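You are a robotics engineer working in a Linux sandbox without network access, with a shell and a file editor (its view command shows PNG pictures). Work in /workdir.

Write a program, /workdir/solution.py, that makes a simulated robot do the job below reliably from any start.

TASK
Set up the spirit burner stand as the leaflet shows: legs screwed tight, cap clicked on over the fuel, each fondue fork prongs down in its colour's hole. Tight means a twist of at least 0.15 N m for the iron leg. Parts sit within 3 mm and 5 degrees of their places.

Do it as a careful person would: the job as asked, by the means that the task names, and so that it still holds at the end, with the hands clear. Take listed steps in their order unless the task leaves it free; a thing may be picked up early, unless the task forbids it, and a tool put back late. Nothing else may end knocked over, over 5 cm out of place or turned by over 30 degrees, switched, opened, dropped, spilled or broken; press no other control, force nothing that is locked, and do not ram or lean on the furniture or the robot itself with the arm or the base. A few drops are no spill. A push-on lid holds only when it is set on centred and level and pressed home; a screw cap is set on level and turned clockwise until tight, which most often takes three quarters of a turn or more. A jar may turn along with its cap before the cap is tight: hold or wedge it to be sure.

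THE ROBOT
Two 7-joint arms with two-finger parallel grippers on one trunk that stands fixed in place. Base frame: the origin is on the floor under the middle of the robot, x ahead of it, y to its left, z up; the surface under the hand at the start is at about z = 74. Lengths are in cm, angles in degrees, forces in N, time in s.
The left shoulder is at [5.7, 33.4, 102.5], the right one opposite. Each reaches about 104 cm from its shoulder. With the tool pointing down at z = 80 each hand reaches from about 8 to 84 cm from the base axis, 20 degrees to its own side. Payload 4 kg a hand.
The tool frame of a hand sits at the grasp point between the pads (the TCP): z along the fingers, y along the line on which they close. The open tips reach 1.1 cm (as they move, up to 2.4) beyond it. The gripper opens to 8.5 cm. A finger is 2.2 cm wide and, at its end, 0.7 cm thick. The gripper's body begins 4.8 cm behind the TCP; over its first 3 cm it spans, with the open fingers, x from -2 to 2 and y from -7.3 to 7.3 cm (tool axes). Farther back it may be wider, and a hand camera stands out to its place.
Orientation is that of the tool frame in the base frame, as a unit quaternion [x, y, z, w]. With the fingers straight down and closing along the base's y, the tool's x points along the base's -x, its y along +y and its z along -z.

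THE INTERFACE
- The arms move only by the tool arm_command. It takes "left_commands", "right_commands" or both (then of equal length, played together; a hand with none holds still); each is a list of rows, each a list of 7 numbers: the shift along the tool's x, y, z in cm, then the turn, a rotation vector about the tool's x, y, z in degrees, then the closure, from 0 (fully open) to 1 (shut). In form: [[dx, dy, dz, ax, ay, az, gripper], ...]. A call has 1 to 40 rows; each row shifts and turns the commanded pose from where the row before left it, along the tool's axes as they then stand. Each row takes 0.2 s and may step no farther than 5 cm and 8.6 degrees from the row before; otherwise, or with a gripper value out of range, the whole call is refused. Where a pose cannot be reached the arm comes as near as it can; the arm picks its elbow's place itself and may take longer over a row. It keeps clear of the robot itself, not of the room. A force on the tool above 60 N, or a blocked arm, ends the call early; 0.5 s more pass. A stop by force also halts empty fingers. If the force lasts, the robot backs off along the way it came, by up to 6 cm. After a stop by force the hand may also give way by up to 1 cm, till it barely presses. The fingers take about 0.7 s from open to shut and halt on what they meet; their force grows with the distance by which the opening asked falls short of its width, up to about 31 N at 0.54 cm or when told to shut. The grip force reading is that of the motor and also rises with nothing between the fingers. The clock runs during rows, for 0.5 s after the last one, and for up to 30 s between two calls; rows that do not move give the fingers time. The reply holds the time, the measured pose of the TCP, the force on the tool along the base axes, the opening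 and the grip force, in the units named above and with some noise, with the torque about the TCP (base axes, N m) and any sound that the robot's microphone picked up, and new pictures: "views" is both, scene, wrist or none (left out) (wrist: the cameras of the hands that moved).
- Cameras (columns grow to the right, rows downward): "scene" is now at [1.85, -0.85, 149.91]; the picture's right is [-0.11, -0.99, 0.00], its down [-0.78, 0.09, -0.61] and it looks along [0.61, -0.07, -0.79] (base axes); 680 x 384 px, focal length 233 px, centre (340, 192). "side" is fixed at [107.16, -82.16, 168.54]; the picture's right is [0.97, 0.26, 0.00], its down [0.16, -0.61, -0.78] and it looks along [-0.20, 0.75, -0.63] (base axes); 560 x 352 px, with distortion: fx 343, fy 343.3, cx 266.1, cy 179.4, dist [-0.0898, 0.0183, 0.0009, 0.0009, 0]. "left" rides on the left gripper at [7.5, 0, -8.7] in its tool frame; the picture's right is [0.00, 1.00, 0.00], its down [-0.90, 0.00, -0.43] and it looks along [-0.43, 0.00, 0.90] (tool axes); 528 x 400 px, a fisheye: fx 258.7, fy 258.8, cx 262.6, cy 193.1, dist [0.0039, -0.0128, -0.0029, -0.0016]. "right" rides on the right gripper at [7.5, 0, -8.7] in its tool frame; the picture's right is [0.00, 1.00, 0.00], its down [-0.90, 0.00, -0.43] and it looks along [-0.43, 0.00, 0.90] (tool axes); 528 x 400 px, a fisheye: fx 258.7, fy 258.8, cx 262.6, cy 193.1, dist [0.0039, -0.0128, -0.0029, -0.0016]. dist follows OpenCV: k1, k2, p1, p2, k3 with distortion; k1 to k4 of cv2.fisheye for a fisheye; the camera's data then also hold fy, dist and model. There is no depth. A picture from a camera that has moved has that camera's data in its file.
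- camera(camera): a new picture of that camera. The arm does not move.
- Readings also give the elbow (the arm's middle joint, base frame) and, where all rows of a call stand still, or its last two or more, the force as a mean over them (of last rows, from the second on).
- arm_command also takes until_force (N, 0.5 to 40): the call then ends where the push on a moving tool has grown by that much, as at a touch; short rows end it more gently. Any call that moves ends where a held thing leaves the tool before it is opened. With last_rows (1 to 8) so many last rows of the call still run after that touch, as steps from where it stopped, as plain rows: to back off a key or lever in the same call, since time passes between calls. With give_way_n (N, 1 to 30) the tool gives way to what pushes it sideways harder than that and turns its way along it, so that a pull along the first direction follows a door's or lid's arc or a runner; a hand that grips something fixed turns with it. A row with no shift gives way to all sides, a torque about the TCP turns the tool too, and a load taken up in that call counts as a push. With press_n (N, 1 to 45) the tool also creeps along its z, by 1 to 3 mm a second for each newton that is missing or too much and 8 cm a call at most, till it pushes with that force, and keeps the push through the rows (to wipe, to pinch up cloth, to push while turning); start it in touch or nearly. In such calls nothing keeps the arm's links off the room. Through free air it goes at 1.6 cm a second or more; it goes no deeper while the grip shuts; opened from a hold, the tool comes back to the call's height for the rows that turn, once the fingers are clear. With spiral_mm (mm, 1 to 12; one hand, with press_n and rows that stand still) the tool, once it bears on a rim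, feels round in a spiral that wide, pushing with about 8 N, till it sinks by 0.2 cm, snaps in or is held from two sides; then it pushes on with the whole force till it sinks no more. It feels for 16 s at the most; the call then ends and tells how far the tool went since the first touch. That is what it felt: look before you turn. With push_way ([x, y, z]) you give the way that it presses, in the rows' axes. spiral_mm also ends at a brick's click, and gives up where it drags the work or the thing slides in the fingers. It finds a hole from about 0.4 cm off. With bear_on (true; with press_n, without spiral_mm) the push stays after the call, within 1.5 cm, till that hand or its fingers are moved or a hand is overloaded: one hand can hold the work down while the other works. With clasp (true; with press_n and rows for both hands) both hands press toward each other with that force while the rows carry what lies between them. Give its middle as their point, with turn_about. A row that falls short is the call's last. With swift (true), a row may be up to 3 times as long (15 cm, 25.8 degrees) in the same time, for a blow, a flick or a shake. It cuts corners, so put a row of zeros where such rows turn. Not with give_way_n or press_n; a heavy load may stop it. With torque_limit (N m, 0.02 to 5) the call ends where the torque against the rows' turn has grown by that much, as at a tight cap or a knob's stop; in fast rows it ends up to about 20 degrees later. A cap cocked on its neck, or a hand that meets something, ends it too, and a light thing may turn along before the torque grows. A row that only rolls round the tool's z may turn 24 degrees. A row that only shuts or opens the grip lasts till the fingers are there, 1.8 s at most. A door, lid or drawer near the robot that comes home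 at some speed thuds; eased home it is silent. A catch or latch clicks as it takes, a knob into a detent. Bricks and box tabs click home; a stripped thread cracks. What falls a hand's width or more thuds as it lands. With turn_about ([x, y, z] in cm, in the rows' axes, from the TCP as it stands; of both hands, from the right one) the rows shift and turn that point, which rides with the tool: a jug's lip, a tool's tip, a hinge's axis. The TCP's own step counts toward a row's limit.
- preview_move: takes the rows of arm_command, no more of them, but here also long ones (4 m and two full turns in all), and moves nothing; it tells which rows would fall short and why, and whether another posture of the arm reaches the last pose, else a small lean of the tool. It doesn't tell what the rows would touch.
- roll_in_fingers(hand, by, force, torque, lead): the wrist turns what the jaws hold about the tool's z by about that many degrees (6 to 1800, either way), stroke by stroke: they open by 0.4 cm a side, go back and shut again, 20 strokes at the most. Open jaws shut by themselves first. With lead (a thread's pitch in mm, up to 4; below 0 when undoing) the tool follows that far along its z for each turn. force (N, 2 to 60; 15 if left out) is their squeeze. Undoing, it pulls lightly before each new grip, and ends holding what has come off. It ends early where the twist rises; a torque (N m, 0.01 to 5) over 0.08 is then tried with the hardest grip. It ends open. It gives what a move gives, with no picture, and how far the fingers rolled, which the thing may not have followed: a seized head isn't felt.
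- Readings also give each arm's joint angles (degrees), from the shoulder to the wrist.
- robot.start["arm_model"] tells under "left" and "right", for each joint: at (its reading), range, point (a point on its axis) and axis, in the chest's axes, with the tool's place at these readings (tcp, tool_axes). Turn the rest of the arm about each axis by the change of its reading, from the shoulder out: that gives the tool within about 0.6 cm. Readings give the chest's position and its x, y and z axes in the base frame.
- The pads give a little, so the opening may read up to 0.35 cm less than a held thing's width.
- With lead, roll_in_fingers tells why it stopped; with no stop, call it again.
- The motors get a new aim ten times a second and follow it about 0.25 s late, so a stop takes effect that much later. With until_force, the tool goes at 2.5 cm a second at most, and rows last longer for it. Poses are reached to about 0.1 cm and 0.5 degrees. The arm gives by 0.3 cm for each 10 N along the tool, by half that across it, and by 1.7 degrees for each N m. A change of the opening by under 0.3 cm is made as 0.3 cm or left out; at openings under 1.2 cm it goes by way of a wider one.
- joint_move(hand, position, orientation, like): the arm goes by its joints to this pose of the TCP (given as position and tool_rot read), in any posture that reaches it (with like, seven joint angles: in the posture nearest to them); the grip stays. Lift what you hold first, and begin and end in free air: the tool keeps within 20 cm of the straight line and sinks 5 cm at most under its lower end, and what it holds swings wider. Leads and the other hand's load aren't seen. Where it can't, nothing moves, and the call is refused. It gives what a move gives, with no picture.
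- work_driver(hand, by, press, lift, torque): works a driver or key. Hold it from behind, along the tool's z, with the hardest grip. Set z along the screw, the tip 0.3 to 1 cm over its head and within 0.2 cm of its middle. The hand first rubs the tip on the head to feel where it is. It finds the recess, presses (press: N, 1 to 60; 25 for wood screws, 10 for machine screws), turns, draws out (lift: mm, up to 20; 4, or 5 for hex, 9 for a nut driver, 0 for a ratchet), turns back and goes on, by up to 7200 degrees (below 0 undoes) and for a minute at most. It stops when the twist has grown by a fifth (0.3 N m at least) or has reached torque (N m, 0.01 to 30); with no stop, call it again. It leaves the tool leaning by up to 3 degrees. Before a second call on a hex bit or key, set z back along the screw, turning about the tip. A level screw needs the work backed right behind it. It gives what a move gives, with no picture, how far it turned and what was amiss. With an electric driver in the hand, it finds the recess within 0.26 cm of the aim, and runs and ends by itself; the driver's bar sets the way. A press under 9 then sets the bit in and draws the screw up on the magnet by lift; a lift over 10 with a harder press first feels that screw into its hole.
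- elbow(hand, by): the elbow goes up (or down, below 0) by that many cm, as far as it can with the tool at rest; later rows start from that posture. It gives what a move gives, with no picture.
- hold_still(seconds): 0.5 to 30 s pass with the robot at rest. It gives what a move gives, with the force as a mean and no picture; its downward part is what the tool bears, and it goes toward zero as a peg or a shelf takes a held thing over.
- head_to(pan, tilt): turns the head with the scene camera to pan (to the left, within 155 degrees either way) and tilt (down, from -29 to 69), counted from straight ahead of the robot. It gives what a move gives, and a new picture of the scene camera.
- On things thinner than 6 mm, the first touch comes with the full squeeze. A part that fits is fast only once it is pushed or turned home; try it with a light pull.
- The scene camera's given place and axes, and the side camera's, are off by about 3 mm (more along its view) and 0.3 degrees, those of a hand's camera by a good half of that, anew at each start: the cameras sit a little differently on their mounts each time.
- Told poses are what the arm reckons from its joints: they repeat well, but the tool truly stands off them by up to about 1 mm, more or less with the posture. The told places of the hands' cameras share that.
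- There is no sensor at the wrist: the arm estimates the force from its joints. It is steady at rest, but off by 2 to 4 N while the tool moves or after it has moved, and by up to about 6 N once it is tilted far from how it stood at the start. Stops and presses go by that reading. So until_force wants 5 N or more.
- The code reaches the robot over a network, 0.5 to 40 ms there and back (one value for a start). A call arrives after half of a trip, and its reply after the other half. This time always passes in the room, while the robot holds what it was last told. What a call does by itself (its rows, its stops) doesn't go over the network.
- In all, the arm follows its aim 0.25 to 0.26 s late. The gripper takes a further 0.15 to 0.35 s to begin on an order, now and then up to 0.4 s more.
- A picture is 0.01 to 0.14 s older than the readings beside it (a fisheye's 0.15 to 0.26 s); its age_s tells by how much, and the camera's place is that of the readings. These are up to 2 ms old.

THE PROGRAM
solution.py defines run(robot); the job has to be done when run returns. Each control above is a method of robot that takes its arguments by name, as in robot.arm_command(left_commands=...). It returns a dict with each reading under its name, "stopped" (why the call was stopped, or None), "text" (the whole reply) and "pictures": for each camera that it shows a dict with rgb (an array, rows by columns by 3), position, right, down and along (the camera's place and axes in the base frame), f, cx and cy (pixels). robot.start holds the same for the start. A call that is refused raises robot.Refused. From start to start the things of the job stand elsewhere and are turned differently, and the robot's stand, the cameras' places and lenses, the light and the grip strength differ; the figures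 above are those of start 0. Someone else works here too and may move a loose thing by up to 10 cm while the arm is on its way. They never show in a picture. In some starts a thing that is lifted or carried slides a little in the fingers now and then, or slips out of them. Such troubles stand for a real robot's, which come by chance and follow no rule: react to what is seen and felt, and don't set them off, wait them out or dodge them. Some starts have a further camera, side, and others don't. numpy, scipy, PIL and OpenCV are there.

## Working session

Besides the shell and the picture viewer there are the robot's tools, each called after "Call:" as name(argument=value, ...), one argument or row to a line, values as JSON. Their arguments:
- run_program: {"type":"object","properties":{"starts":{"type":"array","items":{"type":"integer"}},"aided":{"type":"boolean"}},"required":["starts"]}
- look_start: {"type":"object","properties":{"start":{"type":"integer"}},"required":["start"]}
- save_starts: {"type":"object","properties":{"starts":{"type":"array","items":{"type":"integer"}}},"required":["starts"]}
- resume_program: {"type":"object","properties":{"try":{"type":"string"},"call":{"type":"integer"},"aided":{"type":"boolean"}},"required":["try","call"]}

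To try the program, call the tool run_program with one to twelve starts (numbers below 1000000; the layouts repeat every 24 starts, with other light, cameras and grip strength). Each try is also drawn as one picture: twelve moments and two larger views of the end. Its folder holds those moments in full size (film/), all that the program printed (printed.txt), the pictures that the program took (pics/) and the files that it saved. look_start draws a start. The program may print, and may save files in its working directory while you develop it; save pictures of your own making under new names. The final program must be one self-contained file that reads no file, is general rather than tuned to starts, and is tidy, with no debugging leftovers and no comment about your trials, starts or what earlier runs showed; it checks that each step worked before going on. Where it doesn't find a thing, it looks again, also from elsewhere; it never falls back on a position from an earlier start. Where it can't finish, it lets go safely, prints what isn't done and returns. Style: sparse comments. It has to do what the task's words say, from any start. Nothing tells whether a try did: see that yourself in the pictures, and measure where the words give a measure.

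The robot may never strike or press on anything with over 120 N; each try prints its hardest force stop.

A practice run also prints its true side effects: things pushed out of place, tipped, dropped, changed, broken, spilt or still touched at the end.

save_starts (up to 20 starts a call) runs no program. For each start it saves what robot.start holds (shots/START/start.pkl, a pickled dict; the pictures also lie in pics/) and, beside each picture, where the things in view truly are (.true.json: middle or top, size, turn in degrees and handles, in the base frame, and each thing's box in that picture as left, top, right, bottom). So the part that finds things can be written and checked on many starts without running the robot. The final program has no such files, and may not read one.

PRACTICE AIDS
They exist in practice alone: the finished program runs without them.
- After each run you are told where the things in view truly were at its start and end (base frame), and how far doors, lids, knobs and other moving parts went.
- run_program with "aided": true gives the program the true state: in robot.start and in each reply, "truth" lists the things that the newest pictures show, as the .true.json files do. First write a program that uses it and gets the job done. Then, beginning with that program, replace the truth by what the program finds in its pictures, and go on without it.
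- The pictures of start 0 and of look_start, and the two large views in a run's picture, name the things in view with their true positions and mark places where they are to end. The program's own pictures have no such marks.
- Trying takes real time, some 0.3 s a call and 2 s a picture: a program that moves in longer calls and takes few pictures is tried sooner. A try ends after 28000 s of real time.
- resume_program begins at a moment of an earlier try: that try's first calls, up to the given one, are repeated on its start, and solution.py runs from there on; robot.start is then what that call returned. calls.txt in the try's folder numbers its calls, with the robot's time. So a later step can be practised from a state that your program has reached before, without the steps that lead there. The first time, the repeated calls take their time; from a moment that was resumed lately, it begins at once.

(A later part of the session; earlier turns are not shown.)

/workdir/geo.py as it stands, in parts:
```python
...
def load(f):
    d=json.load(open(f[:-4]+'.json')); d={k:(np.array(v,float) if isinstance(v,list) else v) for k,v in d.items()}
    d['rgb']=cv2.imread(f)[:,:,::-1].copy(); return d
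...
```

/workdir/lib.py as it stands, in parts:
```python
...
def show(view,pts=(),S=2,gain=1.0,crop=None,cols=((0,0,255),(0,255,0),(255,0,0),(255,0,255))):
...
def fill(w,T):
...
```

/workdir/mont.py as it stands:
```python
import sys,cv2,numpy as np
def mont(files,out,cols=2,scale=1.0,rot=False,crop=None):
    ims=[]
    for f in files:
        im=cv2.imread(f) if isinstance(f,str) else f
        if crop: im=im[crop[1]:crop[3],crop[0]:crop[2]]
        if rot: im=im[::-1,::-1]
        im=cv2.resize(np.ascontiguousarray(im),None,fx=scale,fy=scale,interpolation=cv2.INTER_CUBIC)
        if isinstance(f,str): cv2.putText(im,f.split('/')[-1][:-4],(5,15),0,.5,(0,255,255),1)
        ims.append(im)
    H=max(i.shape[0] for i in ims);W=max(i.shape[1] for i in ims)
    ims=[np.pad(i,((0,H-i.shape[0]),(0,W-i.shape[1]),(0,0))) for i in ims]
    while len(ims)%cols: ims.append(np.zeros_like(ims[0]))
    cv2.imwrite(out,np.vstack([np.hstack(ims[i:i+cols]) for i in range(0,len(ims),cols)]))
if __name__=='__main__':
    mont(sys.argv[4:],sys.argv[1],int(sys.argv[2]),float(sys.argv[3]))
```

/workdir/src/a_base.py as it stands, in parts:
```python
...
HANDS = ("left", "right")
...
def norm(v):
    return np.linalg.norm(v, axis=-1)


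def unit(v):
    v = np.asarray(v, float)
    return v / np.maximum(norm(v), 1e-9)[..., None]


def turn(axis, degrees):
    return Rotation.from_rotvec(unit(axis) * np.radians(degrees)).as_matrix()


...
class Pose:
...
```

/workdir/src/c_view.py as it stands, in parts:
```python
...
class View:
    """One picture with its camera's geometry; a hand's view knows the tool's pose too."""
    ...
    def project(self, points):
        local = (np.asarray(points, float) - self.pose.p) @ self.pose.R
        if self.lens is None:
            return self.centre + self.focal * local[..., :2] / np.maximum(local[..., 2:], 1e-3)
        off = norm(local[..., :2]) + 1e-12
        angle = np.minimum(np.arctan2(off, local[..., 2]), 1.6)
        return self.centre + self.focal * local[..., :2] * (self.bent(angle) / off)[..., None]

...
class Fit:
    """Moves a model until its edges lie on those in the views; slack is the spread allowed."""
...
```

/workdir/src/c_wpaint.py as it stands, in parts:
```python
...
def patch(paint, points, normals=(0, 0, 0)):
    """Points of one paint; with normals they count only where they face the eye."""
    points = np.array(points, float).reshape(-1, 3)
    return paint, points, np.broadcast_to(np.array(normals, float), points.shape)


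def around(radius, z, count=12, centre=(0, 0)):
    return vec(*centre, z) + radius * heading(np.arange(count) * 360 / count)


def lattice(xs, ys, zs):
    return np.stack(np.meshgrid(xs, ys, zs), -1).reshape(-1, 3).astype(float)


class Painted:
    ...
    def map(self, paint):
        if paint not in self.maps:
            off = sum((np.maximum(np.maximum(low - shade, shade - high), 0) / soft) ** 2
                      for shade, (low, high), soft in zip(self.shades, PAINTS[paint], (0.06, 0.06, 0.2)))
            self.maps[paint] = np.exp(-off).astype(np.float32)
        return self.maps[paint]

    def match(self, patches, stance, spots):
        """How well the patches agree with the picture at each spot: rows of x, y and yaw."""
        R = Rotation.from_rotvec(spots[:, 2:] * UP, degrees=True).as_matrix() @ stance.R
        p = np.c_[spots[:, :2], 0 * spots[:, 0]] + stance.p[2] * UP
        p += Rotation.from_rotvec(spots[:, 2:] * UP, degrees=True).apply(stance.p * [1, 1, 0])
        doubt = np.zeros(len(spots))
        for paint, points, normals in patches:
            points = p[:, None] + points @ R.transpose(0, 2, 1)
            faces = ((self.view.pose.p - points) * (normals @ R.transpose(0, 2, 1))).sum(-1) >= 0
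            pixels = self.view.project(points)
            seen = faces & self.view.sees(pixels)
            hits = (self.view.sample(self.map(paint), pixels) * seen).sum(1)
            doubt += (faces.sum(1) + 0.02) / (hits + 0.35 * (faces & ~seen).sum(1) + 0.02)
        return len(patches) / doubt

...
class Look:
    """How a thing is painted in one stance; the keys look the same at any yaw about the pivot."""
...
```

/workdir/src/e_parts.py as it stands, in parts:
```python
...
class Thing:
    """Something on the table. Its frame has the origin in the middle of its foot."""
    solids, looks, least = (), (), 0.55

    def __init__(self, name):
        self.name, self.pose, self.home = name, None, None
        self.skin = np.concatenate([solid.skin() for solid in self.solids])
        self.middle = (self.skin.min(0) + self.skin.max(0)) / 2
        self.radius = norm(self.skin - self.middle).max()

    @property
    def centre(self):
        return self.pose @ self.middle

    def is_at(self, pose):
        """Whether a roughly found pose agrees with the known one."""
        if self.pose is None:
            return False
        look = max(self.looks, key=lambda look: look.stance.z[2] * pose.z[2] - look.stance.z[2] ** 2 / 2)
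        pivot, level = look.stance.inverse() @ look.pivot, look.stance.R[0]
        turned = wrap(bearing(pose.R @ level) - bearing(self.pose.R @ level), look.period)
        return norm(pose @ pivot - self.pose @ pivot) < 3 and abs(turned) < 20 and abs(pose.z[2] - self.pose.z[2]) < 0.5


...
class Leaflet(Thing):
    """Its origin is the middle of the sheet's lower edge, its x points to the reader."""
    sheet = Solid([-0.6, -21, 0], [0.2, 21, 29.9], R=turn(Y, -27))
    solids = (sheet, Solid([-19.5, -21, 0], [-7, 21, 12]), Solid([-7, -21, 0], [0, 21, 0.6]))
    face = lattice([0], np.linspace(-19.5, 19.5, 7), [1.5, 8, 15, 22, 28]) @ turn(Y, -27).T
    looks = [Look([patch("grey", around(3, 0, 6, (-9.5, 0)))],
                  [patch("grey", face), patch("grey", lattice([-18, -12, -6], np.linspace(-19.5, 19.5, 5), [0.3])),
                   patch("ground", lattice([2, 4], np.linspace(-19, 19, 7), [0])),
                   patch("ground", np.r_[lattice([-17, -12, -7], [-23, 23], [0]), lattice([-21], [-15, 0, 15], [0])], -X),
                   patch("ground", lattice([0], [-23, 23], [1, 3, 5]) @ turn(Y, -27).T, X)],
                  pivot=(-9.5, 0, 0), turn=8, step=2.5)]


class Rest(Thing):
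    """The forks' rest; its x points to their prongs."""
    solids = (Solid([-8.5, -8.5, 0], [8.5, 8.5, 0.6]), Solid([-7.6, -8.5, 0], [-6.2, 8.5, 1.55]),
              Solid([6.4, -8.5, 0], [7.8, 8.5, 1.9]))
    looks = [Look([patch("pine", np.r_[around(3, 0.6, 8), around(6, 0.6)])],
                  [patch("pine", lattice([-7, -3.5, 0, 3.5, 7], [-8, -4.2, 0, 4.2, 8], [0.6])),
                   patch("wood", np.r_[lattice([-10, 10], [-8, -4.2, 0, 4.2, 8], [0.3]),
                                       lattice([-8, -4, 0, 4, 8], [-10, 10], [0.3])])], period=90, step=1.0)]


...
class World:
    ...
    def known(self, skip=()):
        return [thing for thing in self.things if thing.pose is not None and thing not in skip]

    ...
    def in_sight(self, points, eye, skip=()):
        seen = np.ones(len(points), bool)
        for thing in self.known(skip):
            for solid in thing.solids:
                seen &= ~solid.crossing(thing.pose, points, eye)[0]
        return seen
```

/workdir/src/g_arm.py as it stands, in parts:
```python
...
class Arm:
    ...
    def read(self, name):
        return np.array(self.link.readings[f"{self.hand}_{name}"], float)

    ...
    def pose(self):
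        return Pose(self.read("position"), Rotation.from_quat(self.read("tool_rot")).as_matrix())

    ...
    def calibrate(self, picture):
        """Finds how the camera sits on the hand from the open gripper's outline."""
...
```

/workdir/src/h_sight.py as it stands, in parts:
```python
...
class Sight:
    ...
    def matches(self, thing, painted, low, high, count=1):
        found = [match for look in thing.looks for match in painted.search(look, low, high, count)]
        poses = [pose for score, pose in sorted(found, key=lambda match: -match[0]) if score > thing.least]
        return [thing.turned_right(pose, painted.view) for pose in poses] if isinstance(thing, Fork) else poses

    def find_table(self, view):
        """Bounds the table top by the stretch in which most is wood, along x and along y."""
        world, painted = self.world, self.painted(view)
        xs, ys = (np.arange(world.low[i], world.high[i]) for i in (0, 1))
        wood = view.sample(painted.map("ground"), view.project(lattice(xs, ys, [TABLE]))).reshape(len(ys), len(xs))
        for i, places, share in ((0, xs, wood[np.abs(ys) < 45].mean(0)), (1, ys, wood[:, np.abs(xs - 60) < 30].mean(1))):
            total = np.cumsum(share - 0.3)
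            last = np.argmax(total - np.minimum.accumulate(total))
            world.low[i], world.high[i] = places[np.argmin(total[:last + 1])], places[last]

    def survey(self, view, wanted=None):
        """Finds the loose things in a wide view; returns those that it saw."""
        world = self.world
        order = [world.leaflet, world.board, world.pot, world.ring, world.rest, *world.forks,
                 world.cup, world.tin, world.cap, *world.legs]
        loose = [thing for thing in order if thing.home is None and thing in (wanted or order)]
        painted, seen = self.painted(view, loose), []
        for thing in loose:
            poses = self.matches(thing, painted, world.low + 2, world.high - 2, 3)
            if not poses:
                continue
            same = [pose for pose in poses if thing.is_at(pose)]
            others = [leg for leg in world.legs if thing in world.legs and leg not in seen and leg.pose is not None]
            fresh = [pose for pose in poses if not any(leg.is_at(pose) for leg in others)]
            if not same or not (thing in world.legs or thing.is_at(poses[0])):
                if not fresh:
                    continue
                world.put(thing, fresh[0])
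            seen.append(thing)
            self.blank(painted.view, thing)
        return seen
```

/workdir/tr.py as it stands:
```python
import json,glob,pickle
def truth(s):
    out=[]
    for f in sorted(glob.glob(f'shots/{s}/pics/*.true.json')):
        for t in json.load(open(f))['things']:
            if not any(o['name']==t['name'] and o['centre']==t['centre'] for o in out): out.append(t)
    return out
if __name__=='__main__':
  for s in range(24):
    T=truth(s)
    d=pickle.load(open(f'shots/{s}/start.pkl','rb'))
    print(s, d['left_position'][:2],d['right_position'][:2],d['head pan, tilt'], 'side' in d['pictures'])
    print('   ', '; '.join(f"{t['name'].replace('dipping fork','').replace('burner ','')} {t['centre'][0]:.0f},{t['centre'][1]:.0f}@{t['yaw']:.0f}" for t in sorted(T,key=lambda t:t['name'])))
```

View /workdir/v/a.png

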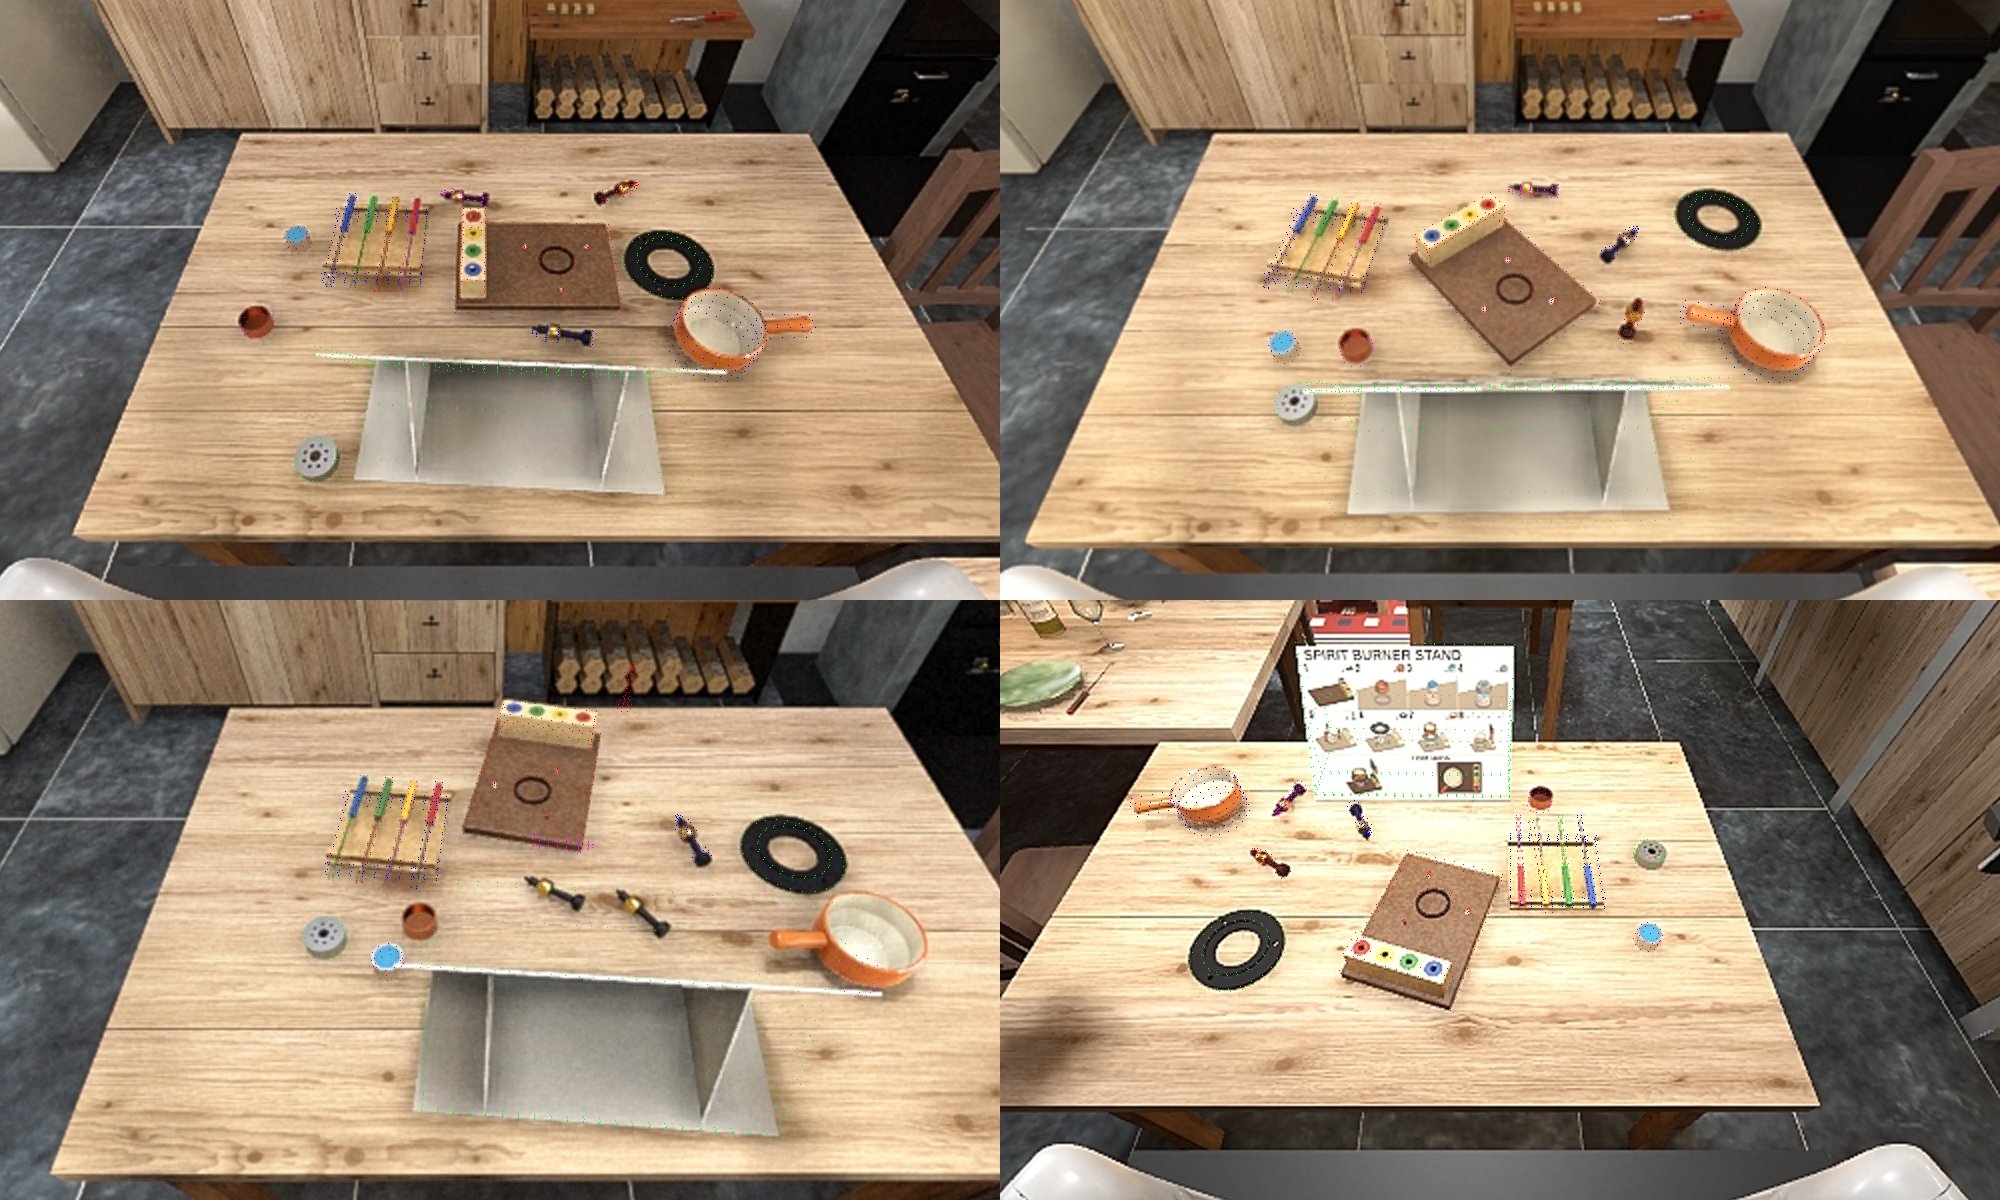

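```bash
cd /workdir; python - <<'E'
s=open('/workdir/src/c_wpaint.py').read()
s=s.replace("(faces.sum(1) + 0.02) / (hits + 0.35 * (faces & ~seen).sum(1) + 0.02)","(faces.sum(1) + 0.1) / (hits + 0.35 * (faces & ~seen).sum(1) + 0.01)")
open('/workdir/src/c_wpaint.py','w').write(s)
s=open('/workdir/src/e_parts.py').read()
a=s.index("    face = lattice([0]");b=s.index("class Rest")
s=s[:a]+'''    across, lean = np.linspace(-20, 20, 7), turn(Y, -27).T
    looks = [Look([patch("grey", around(3, 0, 6, (-9.5, 0)))],
                  [patch("grey", lattice([0], across, [1, 4, 10, 16]) @ lean, X),
                   patch("grey", lattice([0], across, [22, 28.5]) @ lean, X),
                   patch("ground", lattice([1.5, 3.5], across, [0])),
                   patch("ground", lattice([0], [-22.5, 22.5], [1, 3, 5]) @ lean)], pivot=(-9.5, 0, 0), turn=8, step=2.5),
             Look([patch("grey", around(5, 0, 8, (-9.5, 0)))],
                  [patch("grey", lattice([-18.5, -12, -5], across, [0.3]), -X),
                   patch("ground", lattice([-20.5, 5], across, [0])),
                   patch("ground", lattice([-18, -13, -8], [-22.5, 22.5], [0]))], pivot=(-9.5, 0, 0), turn=8, step=2.5)]


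'''+s[b:]
open('/workdir/src/e_parts.py','w').write(s)
s=open('/workdir/src/h_sight.py').read()
s=s.replace('painted.map("ground"), view','painted.map("wood"), view')
s=s.replace("self.matches(thing, painted, world.low + 2, world.high - 2, 3)","self.matches(thing, painted, world.low + 2, np.minimum(world.high - 2, [thing.farthest, 90]), 3)")
open('/workdir/src/h_sight.py','w').write(s)
s=open('/workdir/src/e_parts.py').read()
s=s.replace("solids, looks, least = (), (), 0.55","solids, looks, least, farthest = (), (), 0.55, 100").replace("    across, lean =","    farthest = 112\n    across, lean =")
open('/workdir/src/e_parts.py','w').write(s)
E
python t4.py | cut -c1-260
cat > t5.py <<'E'
from lib import *
class FL:
    def __init__(s,st): s.readings=dict(st)
def data():
  for d in sorted(glob.glob('runs/01[56]_*')):
    st,log=pickle.load(open(d+'/log.pkl','rb'));w=World();A={h:Arm(h,FL(st),w) for h in HANDS}
    fill(w,[r for t,h,r in log if t=='head'][0]['truth'])
    for h in HANDS:
        A[h].own_views=[]
        for t,hh,r in log:
            if hh==h and len(A[h].own_views)<8: A[h].calibrate(r['pictures'][h])
    for t,h,r in log:
        if t in('cal','head'): continue
        yield d[-2:],w,[x for x in w.things if x.name==t][0],r['pictures'][h],A[h].mount
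if __name__=='__main__':
    D=[(d,w,t.name,p,m) for d,w,t,p,m in data()]
    pickle.dump([(d,{x.name:(x.pose.p,x.pose.R) for x in w.known()},n,p,(m.p,m.R)) for d,w,n,p,m in D],open('looks.pkl','wb'));print(len(D))
E
python t5.py
cat > t6.py <<'E'
from lib import *
D=pickle.load(open('looks.pkl','rb'));R={};ims=[]
for d,P,n,pic,m in D:
    if not any(a in n for a in sys.argv[1:]): continue
    w=World()
    for t in w.things:
        if t.name in P: t.pose=Pose(*P[t.name])
    t=[x for x in w.things if x.name==n][0];v=View(pic,Pose(*m),8.5)
    f=Fit([v],t.outline,t.pose,[.5,.5,float(os.environ.get('Z',0)),0,0,3*(not isinstance(t,(Round,Ring)))],(10,6,3,2),in_sight=lambda p,e:w.in_sight(p,e,[t]))
    e=t.pose.R.T@(f.pose@t.middle-t.centre);aw=unit((t.centre-v.pose.p)*[1,1,0])
    R.setdefault(type(t).__name__,[]).append([f.score,*e,(f.pose@t.middle-t.centre)@aw,f.shift[5],np.median(f.miss)])
    c=v.project(t.centre);rad=int(t.radius*260/norm(t.centre-v.pose.p))+8
    E=f.pose@f.edges[:,:3];S=max(1,round(190/rad))
    ims.append(cv2.resize(show(v,[E[~f.found],E[f.found]],4,1.3,(c,rad)),(400,400),interpolation=cv2.INTER_AREA))
for k,a in R.items(): a=np.array(a);print(k,len(a),'minscore',a[:,0].min().round(2),'mean',a.mean(0),'sd',a.std(0))
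mont(ims[::max(1,len(ims)//15)][:15],'v/a.png',5)
E
python t6.py cup tin cap ring caq leg fork board
```

```text
[ 26. -54.] [110.  72.] _start0 2.5s boar .91/.53:.4 leaf .94/.79:-1.0 fork .77/.00:-1.0 cup .96/.50:.7 fuel .94/.51:.1 cap .97/.65:.2 leg  .95/.00:.7 leg  .92/.00:.2 leg  .80/.60:.2 pot  1.00/.66:.5 caqu .66/.00:1.4 red  .95/.93:.1 yell .96/.92:.2 gree .96/.8
[ 19. -73.] [103.  53.] _start1 2.6s boar .93/.60:.5 leaf .90/.65:-1.0 fork .79/.00:-1.0 cup .98/.00:.7 fuel .99/.50:.3 cap .99/.70:.4 leg  .94/.00:.9 leg  .92/.00:1.4 leg  .88/.54:.7 pot  .99/.62:.6 caqu .78/.36:.5 red  .95/.85:.7 yell .96/.86:.4 gree .96/.00
[ 19. -73.] [111.  52.] start17 2.6s boar .85/.59:.6 leaf .98/.00:-1.0 fork .86/.00:-1.0 cup .99/.50:.6 fuel .99/.52:.6 cap .99/.56:.5 leg  .96/.00:.9 leg  .94/.00:.9 leg  .92/.64:.6 pot  .96/.67:.3 caqu .80/.00:.2 red  .96/.96:.7 yell .96/.88:.3 gree .96/.00:
[ 19. -67.] [111.  57.] start19 2.6s boar .91/.57:.4 leaf .99/.65:-1.0 fork .87/.00:-1.0 cup .92/.50:.8 fuel .99/.51:.2 cap .96/.61:.1 leg  .90/.00:.5 leg  .88/.00:.8 leg  .86/.59:.8 pot  .99/.61:.8 caqu .73/.38:.9 red  .96/.84:.2 yell .94/.76:.7 gree .96/.89:
[ 22. -58.] [107.  67.] start28 2.5s boar .99/.61:.8 leaf .93/.81:-1.0 fork .78/.00:-1.0 cup .99/.00:1.1 fuel .99/.52:1.4 cap .96/.67:1.4 leg  .96/.00:1.0 leg  .95/.00:.3 leg  .92/.55:1.3 pot  1.00/.62:.2 caqu .69/.00:.4 red  .96/.25:1.2 yell .96/.67:1.4 gree 
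[ 19. -79.] [111.  48.] start31 2.7s boar .87/.58:1.1 leaf .98/.00:-1.0 fork .88/.00:-1.0 cup .93/.00:.4 fuel .95/.49:.5 cap .99/.61:.5 leg  .98/.00:1.1 leg  .98/.00:.4 leg  .95/.62:1.6 pot  1.00/.62:.8 caqu .76/.37:.2 red  .96/.87:1.0 yell .96/.90:.6 gree .96
[ 21. -48.] [104.  76.] start35 2.6s boar .59/.40:.1 leaf .91/.76:-1.0 fork .69/.00:-1.0 cup .91/.00:1.3 fuel .99/.50:.4 cap .80/.70:.5 leg  .83/.00:.6 leg  .73/.00:.5 leg  .72/.53:.4 pot  .99/.61:.5 caqu .70/.00:1.2 red  .96/.85:.1 yell .80/.60:1.6 gree .96/.
[ 21. -69.] [106.  57.] start44 2.6s boar .74/.56:.2 leaf .92/.82:-1.0 fork .75/.00:1.5 cup .90/.48:.2 fuel .95/.49:.4 cap .96/.64:.3 leg  .94/.00:.4 leg  .88/.00:.2 leg  .72/.47:1.5 pot  .99/.63:.2 caqu .67/.00:.5 red  .96/.89:.7 yell .95/.92:.8 gree .96/.89:
112
Board 16 minscore 0.72 mean [ 0.785 -0.193 -0.04  -0.     0.045 -0.024 -0.111] sd [0.037 0.125 0.106 0.    0.174 0.309 0.03 ]
Leg 24 minscore 0.14 mean [ 0.497 -0.005  0.018 -0.12  -0.02  -0.417 -0.54 ] sd [0.205 0.023 0.102 0.137 0.114 3.149 0.416]
Ring 8 minscore 0.97 mean [ 0.996  0.031 -0.036 -0.     0.021  0.    -0.115] sd [0.009 0.091 0.084 0.    0.103 0.    0.051]
Pot 8 minscore 0.33 mean [ 0.4   -0.107 -0.128 -0.     0.009  0.134 -1.357] sd [0.051 0.108 0.123 0.    0.126 0.548 0.311]
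Cup 8 minscore 0.34 mean [ 0.39  -0.005 -0.051 -0.    -0.006  0.    -1.429] sd [0.06  0.066 0.111 0.    0.103 0.    0.565]
Tin 8 minscore 0.17 mean [ 0.656  0.035 -0.022  0.     0.016 -0.    -0.091] sd [0.204 0.124 0.085 0.    0.066 0.    0.226]
Cap 8 minscore 0.49 mean [ 0.903  0.027 -0.054  0.     0.106 -0.     0.204] sd [0.177 0.103 0.103 0.    0.078 0.    0.118]
Fork 32 minscore 0.6 mean [ 0.876  0.    -0.024  0.047 -0.02  -0.198 -0.006] sd [0.08  0.    0.1   0.07  0.058 0.411 0.086]
```

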